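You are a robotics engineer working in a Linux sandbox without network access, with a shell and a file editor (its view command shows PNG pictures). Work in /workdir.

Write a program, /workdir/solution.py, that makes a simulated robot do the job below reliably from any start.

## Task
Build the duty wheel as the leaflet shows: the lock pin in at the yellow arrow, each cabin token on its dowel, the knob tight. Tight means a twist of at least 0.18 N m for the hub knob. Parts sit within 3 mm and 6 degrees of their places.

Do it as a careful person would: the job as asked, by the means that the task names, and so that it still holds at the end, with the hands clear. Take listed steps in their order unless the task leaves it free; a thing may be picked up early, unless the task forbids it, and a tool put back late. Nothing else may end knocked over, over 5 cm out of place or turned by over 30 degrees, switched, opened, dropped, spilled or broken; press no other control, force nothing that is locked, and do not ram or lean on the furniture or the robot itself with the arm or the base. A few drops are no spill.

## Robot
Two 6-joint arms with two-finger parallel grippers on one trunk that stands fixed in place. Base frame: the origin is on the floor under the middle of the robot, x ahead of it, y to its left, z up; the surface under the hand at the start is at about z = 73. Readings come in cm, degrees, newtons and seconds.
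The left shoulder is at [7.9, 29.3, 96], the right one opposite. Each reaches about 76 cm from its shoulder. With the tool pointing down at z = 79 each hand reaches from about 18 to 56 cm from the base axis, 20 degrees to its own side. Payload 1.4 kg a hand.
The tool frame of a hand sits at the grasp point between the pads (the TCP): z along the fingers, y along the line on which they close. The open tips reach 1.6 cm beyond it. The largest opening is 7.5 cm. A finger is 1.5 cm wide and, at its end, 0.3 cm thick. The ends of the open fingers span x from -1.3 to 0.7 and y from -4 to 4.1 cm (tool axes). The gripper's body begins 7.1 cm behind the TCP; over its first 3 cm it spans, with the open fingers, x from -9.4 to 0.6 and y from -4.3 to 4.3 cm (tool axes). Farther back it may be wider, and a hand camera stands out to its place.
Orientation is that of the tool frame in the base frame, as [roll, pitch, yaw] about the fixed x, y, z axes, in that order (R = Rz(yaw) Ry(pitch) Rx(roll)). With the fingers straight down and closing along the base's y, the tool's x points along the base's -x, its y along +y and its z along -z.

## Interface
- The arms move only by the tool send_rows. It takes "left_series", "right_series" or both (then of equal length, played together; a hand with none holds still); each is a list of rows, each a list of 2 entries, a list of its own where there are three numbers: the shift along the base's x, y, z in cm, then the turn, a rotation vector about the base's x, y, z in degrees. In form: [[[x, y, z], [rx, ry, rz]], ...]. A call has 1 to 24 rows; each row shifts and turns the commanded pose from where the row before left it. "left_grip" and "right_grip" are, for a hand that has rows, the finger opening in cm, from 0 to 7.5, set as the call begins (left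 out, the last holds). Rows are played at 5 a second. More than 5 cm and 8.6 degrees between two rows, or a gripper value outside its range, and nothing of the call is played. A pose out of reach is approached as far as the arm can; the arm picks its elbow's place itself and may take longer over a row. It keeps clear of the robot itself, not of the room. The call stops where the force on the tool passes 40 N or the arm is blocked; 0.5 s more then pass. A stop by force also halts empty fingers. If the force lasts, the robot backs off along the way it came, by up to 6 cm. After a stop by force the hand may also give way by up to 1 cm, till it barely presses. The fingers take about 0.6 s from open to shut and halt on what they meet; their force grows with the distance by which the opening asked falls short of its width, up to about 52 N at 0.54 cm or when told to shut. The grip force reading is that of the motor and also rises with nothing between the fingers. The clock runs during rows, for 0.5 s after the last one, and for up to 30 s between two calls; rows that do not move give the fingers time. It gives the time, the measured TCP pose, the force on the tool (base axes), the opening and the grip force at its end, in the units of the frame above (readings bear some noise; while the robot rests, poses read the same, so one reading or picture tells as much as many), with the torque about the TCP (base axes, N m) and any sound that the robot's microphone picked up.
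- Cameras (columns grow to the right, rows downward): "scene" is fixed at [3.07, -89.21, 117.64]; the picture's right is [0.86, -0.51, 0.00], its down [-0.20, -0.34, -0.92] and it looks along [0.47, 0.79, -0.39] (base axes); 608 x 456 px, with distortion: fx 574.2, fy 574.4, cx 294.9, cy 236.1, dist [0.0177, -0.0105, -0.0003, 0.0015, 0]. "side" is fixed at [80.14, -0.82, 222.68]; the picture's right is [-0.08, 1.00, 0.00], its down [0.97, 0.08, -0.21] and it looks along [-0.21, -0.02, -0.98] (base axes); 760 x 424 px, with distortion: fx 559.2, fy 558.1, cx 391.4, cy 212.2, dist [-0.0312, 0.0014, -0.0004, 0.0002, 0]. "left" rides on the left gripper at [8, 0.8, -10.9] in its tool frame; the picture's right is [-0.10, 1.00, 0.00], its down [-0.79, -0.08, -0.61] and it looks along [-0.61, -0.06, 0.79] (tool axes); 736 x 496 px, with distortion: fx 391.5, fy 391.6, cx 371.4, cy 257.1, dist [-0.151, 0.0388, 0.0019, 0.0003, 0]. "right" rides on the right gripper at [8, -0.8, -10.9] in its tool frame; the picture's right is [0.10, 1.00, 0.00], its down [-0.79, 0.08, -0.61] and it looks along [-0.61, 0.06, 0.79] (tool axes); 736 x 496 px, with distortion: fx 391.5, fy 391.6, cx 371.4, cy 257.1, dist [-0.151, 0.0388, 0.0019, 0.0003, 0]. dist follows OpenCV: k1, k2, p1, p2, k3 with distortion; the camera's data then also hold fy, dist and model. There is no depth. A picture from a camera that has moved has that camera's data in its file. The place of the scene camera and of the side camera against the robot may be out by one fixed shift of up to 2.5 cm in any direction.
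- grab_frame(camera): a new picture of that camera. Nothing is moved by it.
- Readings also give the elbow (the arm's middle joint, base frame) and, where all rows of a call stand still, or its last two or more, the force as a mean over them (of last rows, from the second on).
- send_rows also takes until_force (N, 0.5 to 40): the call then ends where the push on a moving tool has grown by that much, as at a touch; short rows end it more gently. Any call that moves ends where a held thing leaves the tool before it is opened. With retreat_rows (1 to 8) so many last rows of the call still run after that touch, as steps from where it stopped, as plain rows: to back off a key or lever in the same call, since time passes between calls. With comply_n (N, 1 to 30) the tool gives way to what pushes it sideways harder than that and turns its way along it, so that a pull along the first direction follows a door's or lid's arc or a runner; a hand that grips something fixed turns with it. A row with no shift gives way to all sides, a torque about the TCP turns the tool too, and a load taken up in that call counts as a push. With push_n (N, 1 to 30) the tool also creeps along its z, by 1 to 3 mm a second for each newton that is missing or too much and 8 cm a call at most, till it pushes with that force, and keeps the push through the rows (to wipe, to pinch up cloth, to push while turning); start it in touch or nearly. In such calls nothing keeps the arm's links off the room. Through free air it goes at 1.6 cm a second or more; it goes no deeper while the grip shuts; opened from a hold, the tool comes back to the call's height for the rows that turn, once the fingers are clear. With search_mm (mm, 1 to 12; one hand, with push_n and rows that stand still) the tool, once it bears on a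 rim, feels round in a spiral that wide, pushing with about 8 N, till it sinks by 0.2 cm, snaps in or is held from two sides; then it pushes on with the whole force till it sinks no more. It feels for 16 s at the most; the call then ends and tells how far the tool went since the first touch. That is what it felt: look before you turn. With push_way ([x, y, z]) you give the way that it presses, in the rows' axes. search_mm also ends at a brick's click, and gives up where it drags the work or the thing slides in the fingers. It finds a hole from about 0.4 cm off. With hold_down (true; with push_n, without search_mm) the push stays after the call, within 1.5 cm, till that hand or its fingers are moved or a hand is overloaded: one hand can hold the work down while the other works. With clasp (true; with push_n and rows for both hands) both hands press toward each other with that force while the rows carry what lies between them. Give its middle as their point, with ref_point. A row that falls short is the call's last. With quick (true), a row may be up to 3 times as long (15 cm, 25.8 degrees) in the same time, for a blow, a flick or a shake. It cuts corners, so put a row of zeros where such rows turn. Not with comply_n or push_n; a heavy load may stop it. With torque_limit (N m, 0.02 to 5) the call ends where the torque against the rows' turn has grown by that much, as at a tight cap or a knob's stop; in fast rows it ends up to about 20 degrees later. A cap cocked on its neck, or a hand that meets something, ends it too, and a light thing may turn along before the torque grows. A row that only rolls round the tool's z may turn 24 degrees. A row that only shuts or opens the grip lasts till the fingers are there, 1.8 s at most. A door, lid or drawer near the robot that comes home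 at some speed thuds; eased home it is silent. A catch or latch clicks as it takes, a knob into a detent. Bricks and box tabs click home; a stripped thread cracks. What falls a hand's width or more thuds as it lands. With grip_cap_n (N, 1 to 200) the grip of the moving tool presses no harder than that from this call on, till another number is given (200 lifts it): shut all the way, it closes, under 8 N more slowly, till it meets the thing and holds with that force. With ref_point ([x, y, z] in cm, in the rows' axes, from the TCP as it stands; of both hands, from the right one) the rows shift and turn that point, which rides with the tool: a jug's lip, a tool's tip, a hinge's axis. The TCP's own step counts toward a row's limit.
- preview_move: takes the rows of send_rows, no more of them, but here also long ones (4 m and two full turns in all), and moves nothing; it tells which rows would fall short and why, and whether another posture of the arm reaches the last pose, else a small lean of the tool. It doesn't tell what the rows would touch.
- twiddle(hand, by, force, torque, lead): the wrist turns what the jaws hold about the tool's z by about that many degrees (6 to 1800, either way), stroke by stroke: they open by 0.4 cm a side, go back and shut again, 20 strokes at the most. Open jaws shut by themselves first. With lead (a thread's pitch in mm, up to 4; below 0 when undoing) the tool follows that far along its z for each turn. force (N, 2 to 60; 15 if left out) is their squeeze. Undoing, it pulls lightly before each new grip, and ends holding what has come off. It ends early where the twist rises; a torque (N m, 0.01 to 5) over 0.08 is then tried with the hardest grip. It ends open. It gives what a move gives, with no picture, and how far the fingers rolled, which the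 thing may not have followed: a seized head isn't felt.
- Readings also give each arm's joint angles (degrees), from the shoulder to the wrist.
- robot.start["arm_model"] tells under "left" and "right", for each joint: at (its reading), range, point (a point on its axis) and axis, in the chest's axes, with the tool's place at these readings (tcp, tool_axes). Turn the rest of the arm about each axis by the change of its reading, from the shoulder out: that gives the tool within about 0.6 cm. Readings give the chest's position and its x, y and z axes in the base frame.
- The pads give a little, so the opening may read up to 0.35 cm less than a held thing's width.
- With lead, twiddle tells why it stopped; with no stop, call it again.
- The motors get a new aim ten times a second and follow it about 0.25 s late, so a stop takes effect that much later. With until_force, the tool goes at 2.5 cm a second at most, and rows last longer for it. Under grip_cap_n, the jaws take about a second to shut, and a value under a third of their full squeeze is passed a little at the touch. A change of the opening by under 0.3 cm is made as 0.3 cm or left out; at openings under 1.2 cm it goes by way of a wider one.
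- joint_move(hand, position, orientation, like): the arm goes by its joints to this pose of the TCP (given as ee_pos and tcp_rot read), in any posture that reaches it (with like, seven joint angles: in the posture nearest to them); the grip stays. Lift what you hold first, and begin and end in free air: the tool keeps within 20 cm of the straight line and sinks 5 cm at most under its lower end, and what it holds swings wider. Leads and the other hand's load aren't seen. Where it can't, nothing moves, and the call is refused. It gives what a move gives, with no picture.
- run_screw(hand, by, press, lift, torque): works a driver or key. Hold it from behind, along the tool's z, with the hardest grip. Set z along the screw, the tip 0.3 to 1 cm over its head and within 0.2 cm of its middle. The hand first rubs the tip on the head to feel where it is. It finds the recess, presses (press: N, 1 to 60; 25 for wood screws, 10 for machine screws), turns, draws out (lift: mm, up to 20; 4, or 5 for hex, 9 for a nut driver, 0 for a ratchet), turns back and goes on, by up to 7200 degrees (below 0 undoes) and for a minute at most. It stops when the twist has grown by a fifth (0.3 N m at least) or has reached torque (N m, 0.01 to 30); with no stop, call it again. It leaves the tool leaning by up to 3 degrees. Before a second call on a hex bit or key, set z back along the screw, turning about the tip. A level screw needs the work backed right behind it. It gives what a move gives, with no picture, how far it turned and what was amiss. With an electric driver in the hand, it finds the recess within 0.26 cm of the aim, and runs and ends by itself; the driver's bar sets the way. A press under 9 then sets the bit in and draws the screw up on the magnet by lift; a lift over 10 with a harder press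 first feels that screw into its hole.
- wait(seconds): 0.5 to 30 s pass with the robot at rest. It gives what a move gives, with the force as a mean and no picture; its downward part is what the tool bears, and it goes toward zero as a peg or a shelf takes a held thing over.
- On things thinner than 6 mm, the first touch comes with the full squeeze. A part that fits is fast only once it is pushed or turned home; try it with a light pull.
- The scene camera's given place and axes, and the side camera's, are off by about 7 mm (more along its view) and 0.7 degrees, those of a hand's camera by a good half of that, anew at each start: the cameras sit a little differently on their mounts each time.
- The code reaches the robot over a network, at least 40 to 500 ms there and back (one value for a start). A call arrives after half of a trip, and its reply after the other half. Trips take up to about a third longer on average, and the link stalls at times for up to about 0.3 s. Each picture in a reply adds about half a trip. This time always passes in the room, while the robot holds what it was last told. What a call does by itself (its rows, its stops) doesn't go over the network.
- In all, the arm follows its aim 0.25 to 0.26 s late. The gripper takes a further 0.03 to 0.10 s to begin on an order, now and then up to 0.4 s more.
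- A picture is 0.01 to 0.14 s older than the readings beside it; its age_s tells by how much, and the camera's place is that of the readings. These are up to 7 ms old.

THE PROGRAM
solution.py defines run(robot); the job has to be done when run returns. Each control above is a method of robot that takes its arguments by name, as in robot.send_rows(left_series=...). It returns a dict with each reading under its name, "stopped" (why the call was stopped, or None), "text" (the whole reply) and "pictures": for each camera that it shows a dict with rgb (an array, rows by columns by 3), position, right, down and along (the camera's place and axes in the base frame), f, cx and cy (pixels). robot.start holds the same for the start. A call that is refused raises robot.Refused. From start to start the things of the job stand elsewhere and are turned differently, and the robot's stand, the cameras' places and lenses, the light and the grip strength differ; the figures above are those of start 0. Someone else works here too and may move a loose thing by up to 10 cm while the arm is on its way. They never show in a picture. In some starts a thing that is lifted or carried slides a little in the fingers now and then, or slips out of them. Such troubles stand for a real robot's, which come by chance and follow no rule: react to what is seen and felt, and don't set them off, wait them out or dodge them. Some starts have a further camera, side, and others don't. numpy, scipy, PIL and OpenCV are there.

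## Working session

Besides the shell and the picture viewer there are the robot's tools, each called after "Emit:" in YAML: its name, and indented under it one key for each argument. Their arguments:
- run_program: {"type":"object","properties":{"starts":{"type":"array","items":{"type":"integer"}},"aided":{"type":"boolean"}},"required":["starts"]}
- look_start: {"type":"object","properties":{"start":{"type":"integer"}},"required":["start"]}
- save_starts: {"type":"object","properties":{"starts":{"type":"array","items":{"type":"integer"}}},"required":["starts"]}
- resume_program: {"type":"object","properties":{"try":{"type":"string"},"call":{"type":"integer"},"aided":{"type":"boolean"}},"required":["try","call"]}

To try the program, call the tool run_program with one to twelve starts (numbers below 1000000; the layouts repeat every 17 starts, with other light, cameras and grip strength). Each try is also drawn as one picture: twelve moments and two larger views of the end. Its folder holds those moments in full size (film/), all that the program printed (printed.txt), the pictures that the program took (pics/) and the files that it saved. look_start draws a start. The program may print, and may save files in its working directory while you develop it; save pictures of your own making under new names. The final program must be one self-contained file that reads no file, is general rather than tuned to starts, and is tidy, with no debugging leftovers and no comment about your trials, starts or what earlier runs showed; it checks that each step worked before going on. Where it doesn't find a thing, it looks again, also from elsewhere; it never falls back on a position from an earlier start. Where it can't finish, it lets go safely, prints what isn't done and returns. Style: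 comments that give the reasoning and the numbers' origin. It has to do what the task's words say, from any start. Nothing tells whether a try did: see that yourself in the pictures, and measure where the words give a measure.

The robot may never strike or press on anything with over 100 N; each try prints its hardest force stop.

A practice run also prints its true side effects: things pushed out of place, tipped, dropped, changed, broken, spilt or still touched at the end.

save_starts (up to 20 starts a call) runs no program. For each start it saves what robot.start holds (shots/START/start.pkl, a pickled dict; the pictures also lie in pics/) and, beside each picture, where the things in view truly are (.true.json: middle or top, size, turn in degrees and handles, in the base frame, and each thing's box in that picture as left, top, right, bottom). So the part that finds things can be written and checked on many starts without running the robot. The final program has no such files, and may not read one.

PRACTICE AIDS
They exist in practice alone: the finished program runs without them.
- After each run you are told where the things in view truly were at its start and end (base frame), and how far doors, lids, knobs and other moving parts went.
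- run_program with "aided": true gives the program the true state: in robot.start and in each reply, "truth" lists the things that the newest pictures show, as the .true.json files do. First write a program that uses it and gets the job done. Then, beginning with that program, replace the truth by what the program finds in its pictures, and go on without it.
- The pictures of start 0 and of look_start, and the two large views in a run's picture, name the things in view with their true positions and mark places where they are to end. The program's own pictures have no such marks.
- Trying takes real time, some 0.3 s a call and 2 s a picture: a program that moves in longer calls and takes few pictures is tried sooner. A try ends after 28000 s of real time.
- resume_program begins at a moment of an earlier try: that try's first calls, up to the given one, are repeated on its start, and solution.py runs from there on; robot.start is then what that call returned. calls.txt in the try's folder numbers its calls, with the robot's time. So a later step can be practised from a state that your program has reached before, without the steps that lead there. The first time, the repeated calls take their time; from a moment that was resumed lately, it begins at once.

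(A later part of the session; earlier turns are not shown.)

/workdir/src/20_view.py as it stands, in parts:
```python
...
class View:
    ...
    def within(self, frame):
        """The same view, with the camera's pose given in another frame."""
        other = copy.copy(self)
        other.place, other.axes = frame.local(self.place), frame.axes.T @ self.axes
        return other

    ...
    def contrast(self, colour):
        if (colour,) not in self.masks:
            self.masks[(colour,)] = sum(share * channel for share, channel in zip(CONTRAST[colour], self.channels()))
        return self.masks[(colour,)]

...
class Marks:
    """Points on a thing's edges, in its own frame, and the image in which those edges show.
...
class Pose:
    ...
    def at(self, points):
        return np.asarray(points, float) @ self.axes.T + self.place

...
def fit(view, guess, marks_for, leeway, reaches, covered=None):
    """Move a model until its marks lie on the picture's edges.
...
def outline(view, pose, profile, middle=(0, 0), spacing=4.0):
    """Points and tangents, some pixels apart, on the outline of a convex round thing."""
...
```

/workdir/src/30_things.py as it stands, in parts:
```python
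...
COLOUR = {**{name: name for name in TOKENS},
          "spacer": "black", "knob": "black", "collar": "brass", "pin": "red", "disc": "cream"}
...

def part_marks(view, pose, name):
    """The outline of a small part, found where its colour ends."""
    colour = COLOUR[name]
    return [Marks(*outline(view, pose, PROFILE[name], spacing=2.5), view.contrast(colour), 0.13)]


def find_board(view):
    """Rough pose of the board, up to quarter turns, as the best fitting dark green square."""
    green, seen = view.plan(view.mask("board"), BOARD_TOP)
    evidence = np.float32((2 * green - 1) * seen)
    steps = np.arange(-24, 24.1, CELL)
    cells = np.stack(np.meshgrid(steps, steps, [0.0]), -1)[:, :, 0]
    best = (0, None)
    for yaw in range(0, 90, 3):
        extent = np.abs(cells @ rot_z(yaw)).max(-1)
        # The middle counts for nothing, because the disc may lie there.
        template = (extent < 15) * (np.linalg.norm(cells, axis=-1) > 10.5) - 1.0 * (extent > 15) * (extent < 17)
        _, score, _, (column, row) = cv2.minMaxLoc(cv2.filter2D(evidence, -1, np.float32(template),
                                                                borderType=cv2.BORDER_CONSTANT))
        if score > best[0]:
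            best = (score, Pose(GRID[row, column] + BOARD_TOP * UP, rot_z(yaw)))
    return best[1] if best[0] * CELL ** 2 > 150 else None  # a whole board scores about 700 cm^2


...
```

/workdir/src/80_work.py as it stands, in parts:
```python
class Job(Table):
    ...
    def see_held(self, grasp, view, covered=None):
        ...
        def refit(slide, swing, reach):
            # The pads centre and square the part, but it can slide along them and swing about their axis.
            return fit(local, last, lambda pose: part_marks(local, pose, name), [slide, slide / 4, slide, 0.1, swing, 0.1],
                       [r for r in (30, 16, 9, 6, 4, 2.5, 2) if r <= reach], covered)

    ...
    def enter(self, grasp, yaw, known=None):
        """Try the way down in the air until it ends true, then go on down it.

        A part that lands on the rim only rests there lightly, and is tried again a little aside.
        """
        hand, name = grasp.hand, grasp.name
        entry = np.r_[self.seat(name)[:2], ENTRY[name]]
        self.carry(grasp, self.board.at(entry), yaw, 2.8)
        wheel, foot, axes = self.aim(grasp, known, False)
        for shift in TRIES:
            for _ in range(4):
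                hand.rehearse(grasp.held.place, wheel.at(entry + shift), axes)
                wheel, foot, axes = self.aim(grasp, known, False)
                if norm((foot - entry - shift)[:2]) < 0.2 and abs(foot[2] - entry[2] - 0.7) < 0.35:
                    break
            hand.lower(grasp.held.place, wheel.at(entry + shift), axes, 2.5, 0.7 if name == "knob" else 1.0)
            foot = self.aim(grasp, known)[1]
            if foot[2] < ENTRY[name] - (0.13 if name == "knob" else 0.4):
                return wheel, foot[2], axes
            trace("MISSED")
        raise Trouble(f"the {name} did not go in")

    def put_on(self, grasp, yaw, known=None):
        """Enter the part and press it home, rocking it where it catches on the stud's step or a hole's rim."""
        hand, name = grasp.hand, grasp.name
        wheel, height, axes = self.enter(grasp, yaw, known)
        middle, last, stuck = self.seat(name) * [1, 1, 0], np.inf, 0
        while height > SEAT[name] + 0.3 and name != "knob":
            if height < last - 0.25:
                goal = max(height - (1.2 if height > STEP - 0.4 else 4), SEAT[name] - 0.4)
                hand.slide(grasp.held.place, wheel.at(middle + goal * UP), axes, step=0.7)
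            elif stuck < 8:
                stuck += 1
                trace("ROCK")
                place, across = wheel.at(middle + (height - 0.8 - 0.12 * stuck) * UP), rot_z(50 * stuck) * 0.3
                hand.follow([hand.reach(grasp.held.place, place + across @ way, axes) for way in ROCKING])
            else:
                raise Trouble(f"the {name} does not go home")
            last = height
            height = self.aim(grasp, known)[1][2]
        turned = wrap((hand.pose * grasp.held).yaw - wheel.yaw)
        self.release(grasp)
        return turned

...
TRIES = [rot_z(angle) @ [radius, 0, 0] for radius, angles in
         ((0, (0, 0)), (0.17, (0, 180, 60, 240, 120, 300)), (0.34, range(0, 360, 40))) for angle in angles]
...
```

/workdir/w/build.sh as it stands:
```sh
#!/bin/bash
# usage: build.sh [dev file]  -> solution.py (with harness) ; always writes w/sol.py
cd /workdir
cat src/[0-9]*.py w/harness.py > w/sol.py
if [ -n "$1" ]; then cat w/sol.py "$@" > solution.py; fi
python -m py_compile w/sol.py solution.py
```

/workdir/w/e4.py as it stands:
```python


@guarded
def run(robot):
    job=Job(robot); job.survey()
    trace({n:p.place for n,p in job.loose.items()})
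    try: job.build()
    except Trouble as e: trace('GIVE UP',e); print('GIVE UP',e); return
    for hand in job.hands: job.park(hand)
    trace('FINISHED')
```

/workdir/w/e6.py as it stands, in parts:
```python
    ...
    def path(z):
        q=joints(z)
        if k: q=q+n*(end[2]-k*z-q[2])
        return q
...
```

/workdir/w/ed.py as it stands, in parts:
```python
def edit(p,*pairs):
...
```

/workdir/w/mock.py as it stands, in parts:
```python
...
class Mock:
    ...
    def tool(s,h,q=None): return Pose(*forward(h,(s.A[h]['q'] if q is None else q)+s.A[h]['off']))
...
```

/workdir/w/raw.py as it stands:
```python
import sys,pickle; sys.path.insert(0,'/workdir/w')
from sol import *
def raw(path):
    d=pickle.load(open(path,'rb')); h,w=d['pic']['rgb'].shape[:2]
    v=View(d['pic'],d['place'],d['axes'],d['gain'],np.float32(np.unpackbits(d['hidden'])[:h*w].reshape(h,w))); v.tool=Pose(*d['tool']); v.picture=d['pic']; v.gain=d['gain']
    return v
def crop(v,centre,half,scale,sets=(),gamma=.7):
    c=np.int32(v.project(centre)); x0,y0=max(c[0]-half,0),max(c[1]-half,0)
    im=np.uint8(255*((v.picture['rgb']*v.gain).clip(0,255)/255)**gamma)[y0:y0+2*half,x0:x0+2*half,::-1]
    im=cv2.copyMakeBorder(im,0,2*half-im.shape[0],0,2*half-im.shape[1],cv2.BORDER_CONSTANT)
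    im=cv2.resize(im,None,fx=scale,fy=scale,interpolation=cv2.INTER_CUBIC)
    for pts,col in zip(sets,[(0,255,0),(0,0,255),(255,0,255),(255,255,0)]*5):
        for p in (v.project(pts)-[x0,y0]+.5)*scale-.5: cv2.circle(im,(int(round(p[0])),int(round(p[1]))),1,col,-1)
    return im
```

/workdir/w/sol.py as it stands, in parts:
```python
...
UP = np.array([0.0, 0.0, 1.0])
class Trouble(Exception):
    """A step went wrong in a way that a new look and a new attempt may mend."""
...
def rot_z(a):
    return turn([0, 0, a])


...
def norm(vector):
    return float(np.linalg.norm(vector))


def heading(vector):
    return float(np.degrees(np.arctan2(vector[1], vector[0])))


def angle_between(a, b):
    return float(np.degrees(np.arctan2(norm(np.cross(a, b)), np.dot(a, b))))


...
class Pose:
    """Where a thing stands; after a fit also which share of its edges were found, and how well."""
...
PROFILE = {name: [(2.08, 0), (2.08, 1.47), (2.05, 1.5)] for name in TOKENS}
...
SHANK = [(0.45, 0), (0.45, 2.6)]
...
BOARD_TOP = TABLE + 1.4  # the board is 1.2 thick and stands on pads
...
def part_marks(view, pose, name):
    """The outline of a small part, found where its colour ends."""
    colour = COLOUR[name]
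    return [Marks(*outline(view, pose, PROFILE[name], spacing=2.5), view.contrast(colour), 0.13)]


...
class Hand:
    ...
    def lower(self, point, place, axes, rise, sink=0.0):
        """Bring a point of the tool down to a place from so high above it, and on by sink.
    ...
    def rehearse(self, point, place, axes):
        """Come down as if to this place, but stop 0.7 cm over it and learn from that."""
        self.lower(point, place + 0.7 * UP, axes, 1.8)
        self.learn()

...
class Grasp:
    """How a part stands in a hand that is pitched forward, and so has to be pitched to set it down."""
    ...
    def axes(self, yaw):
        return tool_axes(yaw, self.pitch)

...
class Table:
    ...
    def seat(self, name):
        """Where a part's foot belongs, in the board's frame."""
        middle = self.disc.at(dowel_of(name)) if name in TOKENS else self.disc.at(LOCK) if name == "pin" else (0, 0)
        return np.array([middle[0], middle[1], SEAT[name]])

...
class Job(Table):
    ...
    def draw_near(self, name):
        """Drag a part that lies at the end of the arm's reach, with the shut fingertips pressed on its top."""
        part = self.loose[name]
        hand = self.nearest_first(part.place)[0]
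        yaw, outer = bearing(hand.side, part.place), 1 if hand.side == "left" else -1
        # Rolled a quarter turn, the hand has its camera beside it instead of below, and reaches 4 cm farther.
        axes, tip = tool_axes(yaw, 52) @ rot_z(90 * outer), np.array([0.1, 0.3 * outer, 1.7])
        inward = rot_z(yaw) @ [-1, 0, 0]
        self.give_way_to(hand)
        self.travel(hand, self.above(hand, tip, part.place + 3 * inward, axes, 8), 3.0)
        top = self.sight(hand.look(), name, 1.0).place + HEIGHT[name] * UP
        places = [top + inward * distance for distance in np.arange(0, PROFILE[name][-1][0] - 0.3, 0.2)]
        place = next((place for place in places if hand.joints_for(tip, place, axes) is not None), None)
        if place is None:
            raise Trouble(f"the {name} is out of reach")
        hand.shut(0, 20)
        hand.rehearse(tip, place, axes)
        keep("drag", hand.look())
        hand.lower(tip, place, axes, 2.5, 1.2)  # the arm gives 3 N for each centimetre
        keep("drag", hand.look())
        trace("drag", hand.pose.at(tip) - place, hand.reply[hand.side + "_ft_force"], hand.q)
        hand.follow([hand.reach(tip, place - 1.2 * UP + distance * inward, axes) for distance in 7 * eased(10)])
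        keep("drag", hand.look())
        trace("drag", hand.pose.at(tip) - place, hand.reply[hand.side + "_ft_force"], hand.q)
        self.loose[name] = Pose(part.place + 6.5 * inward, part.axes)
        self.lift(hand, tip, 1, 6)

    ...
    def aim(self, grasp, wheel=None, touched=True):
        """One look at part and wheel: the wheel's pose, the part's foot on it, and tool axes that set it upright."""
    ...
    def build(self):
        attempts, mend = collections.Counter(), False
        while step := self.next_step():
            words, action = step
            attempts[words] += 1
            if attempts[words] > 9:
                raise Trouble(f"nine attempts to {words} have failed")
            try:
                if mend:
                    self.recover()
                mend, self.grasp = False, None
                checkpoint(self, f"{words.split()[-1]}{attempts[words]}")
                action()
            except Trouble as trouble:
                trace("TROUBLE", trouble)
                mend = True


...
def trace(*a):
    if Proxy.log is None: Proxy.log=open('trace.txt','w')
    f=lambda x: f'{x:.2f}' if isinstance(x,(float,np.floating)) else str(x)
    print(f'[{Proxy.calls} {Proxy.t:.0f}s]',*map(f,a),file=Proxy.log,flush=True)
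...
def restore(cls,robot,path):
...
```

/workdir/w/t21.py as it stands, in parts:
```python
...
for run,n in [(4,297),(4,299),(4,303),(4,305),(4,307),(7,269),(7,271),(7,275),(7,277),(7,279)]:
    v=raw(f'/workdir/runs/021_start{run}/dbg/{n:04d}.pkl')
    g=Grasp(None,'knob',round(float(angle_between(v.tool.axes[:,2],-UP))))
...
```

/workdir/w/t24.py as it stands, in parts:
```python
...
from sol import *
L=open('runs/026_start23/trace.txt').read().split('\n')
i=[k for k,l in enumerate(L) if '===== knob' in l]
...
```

```bash
cd /workdir && sed -i 's/np.array(\[0.1, 0.3 \* outer, 1.7\])/np.array([0.1, -0.3 * outer, 1.7])/' src/80_work.py && sed -i 's/checkpoint(self, f"{words.split()\[-1\]}{attempts\[words\]}")/checkpoint(self, f"{words.split()[0]}_{words.split()[-1]}{attempts[words]}")/' src/80_work.py && w/build.sh w/e4.py; cat > w/t28.py <<'E'
import sys,re,glob,os; sys.path.insert(0,'/workdir/w')
import sol
from raw import *
sol.trace=lambda *a: None
def replay(run,state,name,side,pitch,lo,hi,board=None):
    job=restore(Job,None,f'{run}/{state}'); h=[x for x in job.hands if x.side==side][0]
    job.built=[n for n in job.built if n!=name]
    if board: job.board=Pose([*board,BOARD_TOP],rot_z(-3.5))
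    g=Grasp(h,name,pitch); g.held=Pose(g.foot,g.axes(0).T); h.opening=g.width-.1
    for n in range(lo,hi+1):
        f=f'{run}/dbg/{n:04d}.pkl'
        if not os.path.exists(f): continue
        v=raw(f); h.look=lambda: v
        w,foot,ax=job.aim(g,None,False)
        print(n,'held',g.held.place-g.foot,'%.1f %.2f'%(angle_between(g.held.axes[:,2],g.axes(0).T@UP),g.held.share),'foot',((foot-job.seat(name))@w.axes.T)@rot_z(heading(-v.tool.axes[:,0])))
replay('runs/026_start23','state_knob3.pkl','knob','left',20,314,352,(44.9,-5.5))
print(); replay('runs/026_start23','state_knob3.pkl','knob','left',25,506,512,(41.5,-2.6))
print(); replay('runs/026_start25','state_pin1.pkl','pin','right',40,143,157)
print(); replay('runs/026_start23','state_collar1.pkl','collar','left',40,292,300)
E
python w/t28.py
```

```text
314 held [ 0.15 -0.02  0.03] 0.0 0.84 foot [ 0.31 -0.03  4.1 ]
316 held [ 0.15 -0.02  0.03] 0.0 0.87 foot [ 0.1  -0.38  1.67]
318 held [ 0.15 -0.02  0.03] 0.0 0.90 foot [0.09 0.14 1.63]
320 held [ 0.15 -0.02  0.03] 0.1 0.53 foot [ 0.06 -0.05  0.78]
322 held [ 0.15 -0.02  0.03] 0.1 0.82 foot [ 0.8  -0.06  1.51]
324 held [ 0.15 -0.02  0.03] 0.1 0.92 foot [-0.09 -0.03  1.61]
326 held [ 0.15 -0.02  0.03] 0.1 0.54 foot [ 0.04 -0.05  0.79]
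328 held [ 0.15 -0.02  0.03] 0.1 0.83 foot [ 0.62 -0.06  1.62]
330 held [ 0.15 -0.02  0.03] 0.2 0.92 foot [0.07 0.1  1.77]
332 held [ 0.15 -0.02  0.03] 0.2 0.61 foot [-0.15  0.14  1.  ]
334 held [ 0.14 -0.02  0.03] 0.2 0.85 foot [-0.07 -0.12  1.5 ]
336 held [ 0.14 -0.02  0.03] 0.3 0.58 foot [-0.3  -0.14  0.98]
338 held [ 0.14 -0.02  0.03] 0.3 0.94 foot [-0.08  0.13  1.7 ]
340 held [ 0.14 -0.02  0.03] 0.3 0.58 foot [-0.25  0.05  0.99]
342 held [ 0.14 -0.02  0.03] 0.3 0.82 foot [-0.03 -0.17  1.45]
344 held [ 0.14 -0.02  0.03] 0.4 0.57 foot [-0.13 -0.24  0.99]
346 held [ 0.14 -0.02  0.02] 0.4 0.92 foot [-0.33  0.01  1.8 ]
348 held [ 0.14 -0.02  0.02] 0.4 0.60 foot [-0.33 -0.02  0.99]
350 held [ 0.14 -0.02  0.02] 0.4 0.93 foot [ 0.04 -0.09  1.75]
352 held [ 0.14 -0.02  0.02] 0.4 0.55 foot [ 0.02 -0.04  0.78]

506 held [-0.02 -0.01 -0.03] 0.0 0.94 foot [0.11 0.16 3.55]
508 held [-0.02 -0.01 -0.03] 0.0 0.94 foot [-0.   -0.31  1.67]
510 held [-0.02 -0.01 -0.03] 0.0 0.92 foot [-0.01 -0.02  1.73]
512 held [-0.02 -0.01 -0.03] 0.0 0.57 foot [0.09 0.02 0.78]

143 held [-0.04  0.02 -0.04] 6.7 0.94 foot [0.12 0.11 4.62]
145 held [-0.04  0.02 -0.04] 6.7 0.94 foot [-0.26 -0.09  3.28]
147 held [-0.04  0.02 -0.04] 6.7 0.94 foot [-0.22 -0.12  3.18]
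149 held [-0.04  0.02 -0.04] 6.7 0.96 foot [0.29 0.05 3.31]
151 held [-0.04  0.02 -0.04] 6.7 0.96 foot [0.21 0.02 1.55]
153 held [-0.04  0.02 -0.04] 6.7 0.92 foot [0.33 0.06 0.32]
155 held [-0.04  0.02 -0.04] 6.7 0.92 foot [0.4  0.05 0.3 ]
157 held [-0.04  0.02 -0.04] 6.7 0.93 foot [0.43 0.04 0.22]

292 held [ 0.01  0.   -0.09] 0.4 1.00 foot [-0.43  0.26  4.25]
294 held [ 0.01  0.   -0.09] 0.4 0.95 foot [-0.16 -0.31  2.18]
296 held [ 0.01  0.   -0.09] 0.4 0.89 foot [-0.19  0.07  2.47]
298 held [ 0.01  0.   -0.09] 0.4 0.86 foot [-0.04 -0.04  0.71]
300 held [ 0.01  0.   -0.09] 0.4 0.70 foot [-0.07 -0.03  0.08]
```

```bash
cd /workdir && cat > w/t29.py <<'E'
import sys,re,glob,os; sys.path.insert(0,'/workdir/w')
from raw import *
ims=[]
for run,n,pitch in (('026_start25',145,40),('026_start25',151,40),('026_start23',122,35),('026_start23',118,35)):
    v=raw(f'runs/{run}/dbg/{n:04d}.pkl'); l=v.within(v.tool); g=Grasp(None,'pin',pitch); last=Pose(g.foot,g.axes(0).T)
    for swing in (.05,4):
      for reach in (4,9,16):
        p=fit(l,last,lambda pose: part_marks(l,pose,'pin'),[.25,.06,.25,.1,swing,.1],[r for r in (30,16,9,6,4,2.5,2) if r<=reach])
        print(run,n,swing,reach,(p.place-g.foot)@g.axes(0).T,'%.1f'%angle_between(p.axes[:,2],last.axes[:,2]),'%.2f'%p.share,'rms %.2f'%p.miss[p.rows[:,7]>0].std())
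      ims.append(crop(l,p.at([0,0,3]),85,2.2,[p.at(outline(l,p,PROFILE['pin'])[0]),p.at(outline(l,p,SHANK)[0])]))
cv2.imwrite('w/a.png',np.vstack([np.hstack(ims[0::2]),np.hstack(ims[1::2])]))
E
python w/t29.py; sed -n '/===== pin/,/done pin/p' runs/026_start23/trace.txt | cut -c1-150
```

```text
026_start25 145 0.05 4 [0.07 0.01 0.05] 0.0 0.50 rms 1.03
026_start25 145 0.05 9 [0.1  0.01 0.22] 0.0 0.80 rms 1.16
026_start25 145 0.05 16 [0.13 0.01 0.21] 0.0 0.80 rms 1.14
026_start25 145 4 4 [-0.03  0.01  0.06] 2.4 0.53 rms 1.33
026_start25 145 4 9 [-0.03  0.02  0.06] 7.0 0.96 rms 0.65
026_start25 145 4 16 [-0.03  0.02  0.07] 7.0 0.96 rms 0.65
026_start25 151 0.05 4 [0.07 0.01 0.05] 0.0 0.50 rms 0.94
026_start25 151 0.05 9 [0.3  0.03 0.14] 0.0 0.78 rms 1.20
026_start25 151 0.05 16 [0.29 0.03 0.14] 0.0 0.78 rms 1.21
026_start25 151 4 4 [-0.11  0.02  0.08] 7.6 0.87 rms 0.78
026_start25 151 4 9 [0.01 0.03 0.06] 6.8 0.96 rms 0.66
026_start25 151 4 16 [0.01 0.03 0.06] 6.7 0.96 rms 0.66
026_start23 122 0.05 4 [-0.06 -0.   -0.06] 0.0 1.00 rms 0.24
026_start23 122 0.05 9 [-0.06 -0.   -0.06] 0.0 1.00 rms 0.24
026_start23 122 0.05 16 [-0.05 -0.   -0.06] 0.0 1.00 rms 0.25
026_start23 122 4 4 [-0.06 -0.   -0.06] 0.1 1.00 rms 0.24
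026_start23 122 4 9 [-0.06 -0.   -0.06] 0.1 1.00 rms 0.25
026_start23 122 4 16 [-0.06 -0.   -0.06] 0.1 1.00 rms 0.25
026_start23 118 0.05 4 [-0.04  0.   -0.06] 0.0 1.00 rms 0.30
026_start23 118 0.05 9 [-0.04  0.   -0.06] 0.0 1.00 rms 0.30
026_start23 118 0.05 16 [-0.04  0.   -0.06] 0.0 1.00 rms 0.29
026_start23 118 4 4 [ 0.02  0.01 -0.06] 1.1 1.00 rms 0.29
026_start23 118 4 9 [ 0.02  0.01 -0.06] 1.1 1.00 rms 0.29
026_start23 118 4 16 [ 0.02  0.01 -0.06] 1.1 1.00 rms 0.29
[102 176s] ===== pin 1.17 right 35 12.05 40.07 None
[104 180s] far [ 64.77 -17.75  73.13] 0.89
[106 183s] near [ 64.32 -17.47  73.05] 1.00 miss [-0.52  0.31 -0.62] J3 60
[108 187s] near [ 64.29 -17.44  73.06] 1.00 miss [-0.09 -0.03 -0.29] J3 63
[110 191s] near [ 64.3  -17.46  73.05] 0.99 miss [ 0.25 -0.16  0.29] J3 63
[112 195s] near [ 64.3  -17.47  73.05] 1.00 miss [-0.25 -0.01 -0.22] J3 62
[114 199s] near [ 64.3  -17.49  73.04] 1.00 miss [ 0.01  0.07 -0.14] J3 63
[115 201s] grip 1.64 43.20
[118 206s]   held [0.01 0.02 0.06] up [-0.15 -1.06] 1.00 60
[118 206s]   at [-0.18 -0.51  4.79] lean 0.54 wheel [44.98 -5.09 74.66] 0.78 0.93 153 F [3.2, 2.4, -0.2] J3 91
[120 210s]   held [0.08 0.01 0.01] up [-0.2  -0.04] 1.00 60
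[120 210s]   at [-0.   -0.4   3.29] lean 1.08 wheel [44.86 -5.1  74.43] 0.64 0.83 175 F [0.5, 0.8, 1.9] J3 93
[122 214s]   held [0.08 0.01 0.01] up [-0.15  0.05] 1.00 60
[122 214s]   at [-0.05 -0.08  3.36] lean 0.61 wheel [44.87 -5.1  74.42] 0.67 0.86 172 F [0.7, 0.7, 1.0] J3 93
[124 218s]   held [ 0.11  0.03 -0.06] up [-0.46  0.04] 0.95 56
[124 218s]   at [-0.11  0.12  2.31] lean 2.23 wheel [44.78 -5.19 74.47] 1.63 0.87 207 F [-0.7, -2.0, 3.1] J3 95
[124 218s] MISSED
[126 221s]   held [ 0.05  0.01 -0.  ] up [-0.16 -0.81] 1.00 59
[126 221s]   at [0.29 0.04 3.17] lean 0.82 wheel [44.8  -5.21 74.42] 0.64 0.88 178 F [0.9, 0.0, 1.7] J3 94
[128 225s]   held [0.08 0.   0.01] up [-0.07 -0.06] 1.00 60
[128 225s]   at [-0.04  0.07  3.21] lean 0.63 wheel [44.79 -5.18 74.42] 0.67 0.86 177 F [-0.2, 0.0, 1.5] J3 93
[130 229s]   held [ 0.11  0.03 -0.03] up [-0.4   0.43] 0.98 59
[130 229s]   at [ 0.01 -0.02  1.7 ] lean 0.72 wheel [44.79 -5.2  74.42] 0.68 0.86 204 F [0.7, -0.2, 1.1] J3 95
[132 232s]   held [0.01 0.07 0.09] up [-0.59  0.44] 0.87 20
[132 232s]   at [ 0.14  0.21 -0.01] lean 1.71 wheel [44.79 -5.28 74.49] 0.89 0.88 217 F [0.7, -0.7, 2.0] J3 96
[136 236s] done pin [ 0.11  0.08 -0.06] 0.91 1.00 ray [ 0.49  0.43 -0.76]
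```

View /workdir/w/a.png

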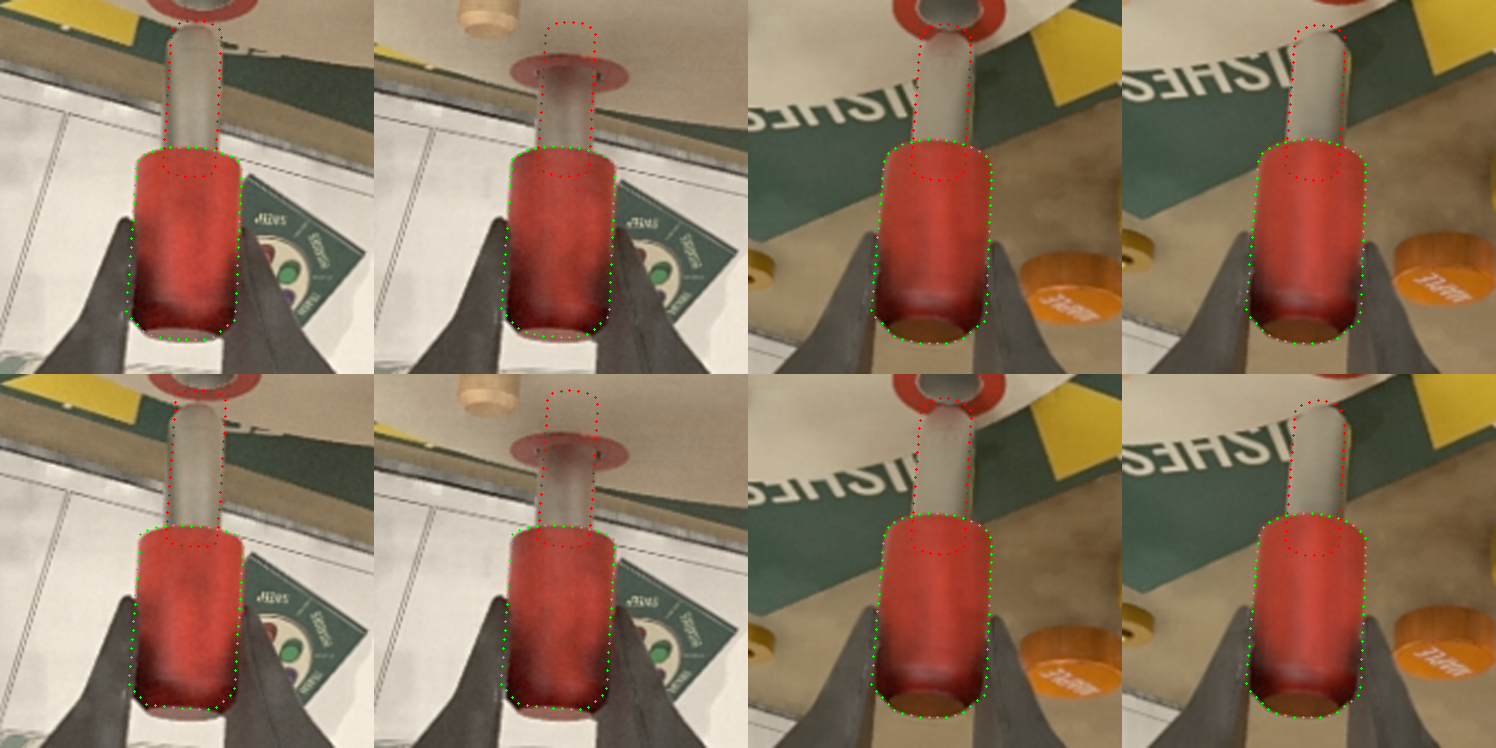

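```bash
cd /workdir && python - <<'E'
import sys; sys.path.insert(0,'w'); from ed import edit
edit('src/30_things.py',(('def part_marks(','def find_board('),'''def part_marks(view, pose, name):
    """The outline of a small part, found where its colour ends."""
    points, tangents = outline(view, pose, PROFILE[name], spacing=2.5)
    shown = points[:, 2] < 5.45  # seen aslant, the pin's flat top mirrors what lies behind it
    return [Marks(points[shown], tangents[shown], view.contrast(COLOUR[name]), 0.13)]


'''))
edit('src/80_work.py',
('''            return fit(local, last, lambda pose: part_marks(local, pose, name), [slide, slide / 4, slide, 0.1, swing, 0.1],
''','''            leeway = [slide, slide / 4, slide, 3 * slide, swing, 3 * slide]
            return fit(local, last, lambda pose: part_marks(local, pose, name), leeway,
'''),
(('        wheel, foot, axes = self.aim(grasp, known, False)\n        for shift','    def put_on('),'''        wheel, foot, axes = self.aim(grasp, known, False)
        # The knob sinks by only 0.22 cm, so it is first set on the stud off centre, to see how high that reads.
        rim, drop, tries = (0, 0.11, [0.5 * grasp.axes(yaw)[:, 1], *TRIES]) if name == "knob" else (entry[2], 0.4, TRIES)
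        for shift in tries:
            for _ in range(4):
                hand.rehearse(grasp.held.place, wheel.at(entry + shift), axes)
                wheel, foot, axes = self.aim(grasp, known, False)
                if norm((foot - entry - shift)[:2]) < 0.2 and abs(foot[2] - entry[2] - 0.7) < 0.35:
                    break
            hand.lower(grasp.held.place, wheel.at(entry + shift), axes, 2.5, 0.7 if name == "knob" else 1.0)
            foot = self.aim(grasp, known)[1]
            if foot[2] < rim - drop:
                return wheel, foot[2], axes
            rim = rim or min(foot[2], entry[2] + 0.15)
            trace("MISSED")
        raise Trouble(f"the {name} did not go in")

'''))
E
w/build.sh w/e4.py; python w/t28.py | tail -15; python w/t29.py | head -12
```

```text
143 held [-0.19 -0.02 -0.17] 0.3 1.00 foot [0.15 0.07 4.81]
145 held [-0.19 -0.02 -0.17] 0.3 1.00 foot [-0.25 -0.13  3.47]
147 held [-0.19 -0.02 -0.17] 0.3 1.00 foot [-0.22 -0.16  3.38]
149 held [-0.19 -0.02 -0.17] 0.3 1.00 foot [0.29 0.01 3.51]
151 held [-0.19 -0.02 -0.17] 0.3 1.00 foot [ 0.21 -0.02  1.74]
153 held [-0.19 -0.02 -0.17] 0.3 1.00 foot [0.33 0.02 0.51]
155 held [-0.19 -0.02 -0.17] 0.3 1.00 foot [0.39 0.02 0.5 ]
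157 held [-0.19 -0.02 -0.17] 0.3 1.00 foot [0.43 0.   0.42]

292 held [ 0.01  0.   -0.09] 0.4 1.00 foot [-0.43  0.26  4.25]
294 held [ 0.01  0.   -0.09] 0.4 0.95 foot [-0.16 -0.31  2.18]
296 held [ 0.01  0.   -0.09] 0.4 0.89 foot [-0.19  0.07  2.47]
298 held [ 0.01  0.   -0.09] 0.4 0.86 foot [-0.04 -0.04  0.71]
300 held [ 0.01  0.   -0.09] 0.4 0.68 foot [-0.07 -0.03  0.08]
026_start25 145 0.05 4 [ 0.04  0.01 -0.  ] 0.0 0.42 rms 0.69
026_start25 145 0.05 9 [0.06 0.01 0.25] 0.0 1.00 rms 0.24
026_start25 145 0.05 16 [0.06 0.01 0.24] 0.0 1.00 rms 0.24
026_start25 145 4 4 [0.09 0.01 0.  ] 0.9 0.42 rms 0.73
026_start25 145 4 9 [0.09 0.   0.25] 0.7 1.00 rms 0.23
026_start25 145 4 16 [0.09 0.   0.25] 0.7 1.00 rms 0.23
026_start25 151 0.05 4 [ 0.08  0.01 -0.  ] 0.0 0.44 rms 0.60
026_start25 151 0.05 9 [0.07 0.01 0.24] 0.0 1.00 rms 0.23
026_start25 151 0.05 16 [0.07 0.01 0.24] 0.0 1.00 rms 0.23
026_start25 151 4 4 [0.12 0.01 0.  ] 0.7 0.44 rms 0.62
026_start25 151 4 9 [0.1  0.01 0.25] 0.8 1.00 rms 0.23
026_start25 151 4 16 [0.1  0.01 0.25] 0.8 1.00 rms 0.23
```

```bash
cd /workdir && sed -i 's/rim = rim or min(foot\[2\], entry\[2\] + 0.15)/rim = max(rim, min(foot[2], entry[2] + 0.15))/' src/80_work.py && w/build.sh w/e4.py; (python w/mock.py 0 8 11 & python w/mock.py 1 5 6; wait); grep -E "TROUBLE|DRAG|CRASH" /tmp/mock/{0,8,11,1,5,6}/trace.txt; grep "===== blue" /tmp/mock/8/trace.txt
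```

```text
0 t=883 not placed: [] events {'knob tight': 32} real 62s
1 t=848 not placed: [] events {'knob tight': 28} real 64s
5 t=816 not placed: [] events {'knob tight': 43} real 56s
8 t=783 not placed: [] events {'knob tight': 33} real 59s
11 t=780 not placed: [] events {'knob tight': 23} real 58s
6 t=835 not placed: [] events {'knob tight': 55} real 64s
/tmp/mock/0/trace.txt:[50 90s] ===== spacer DRAG
/tmp/mock/1/trace.txt:[50 93s] ===== spacer DRAG
/tmp/mock/5/trace.txt:[50 94s] ===== spacer DRAG
[129 238s] ===== blue 1.74 right 40 94.11 25.82 None
```

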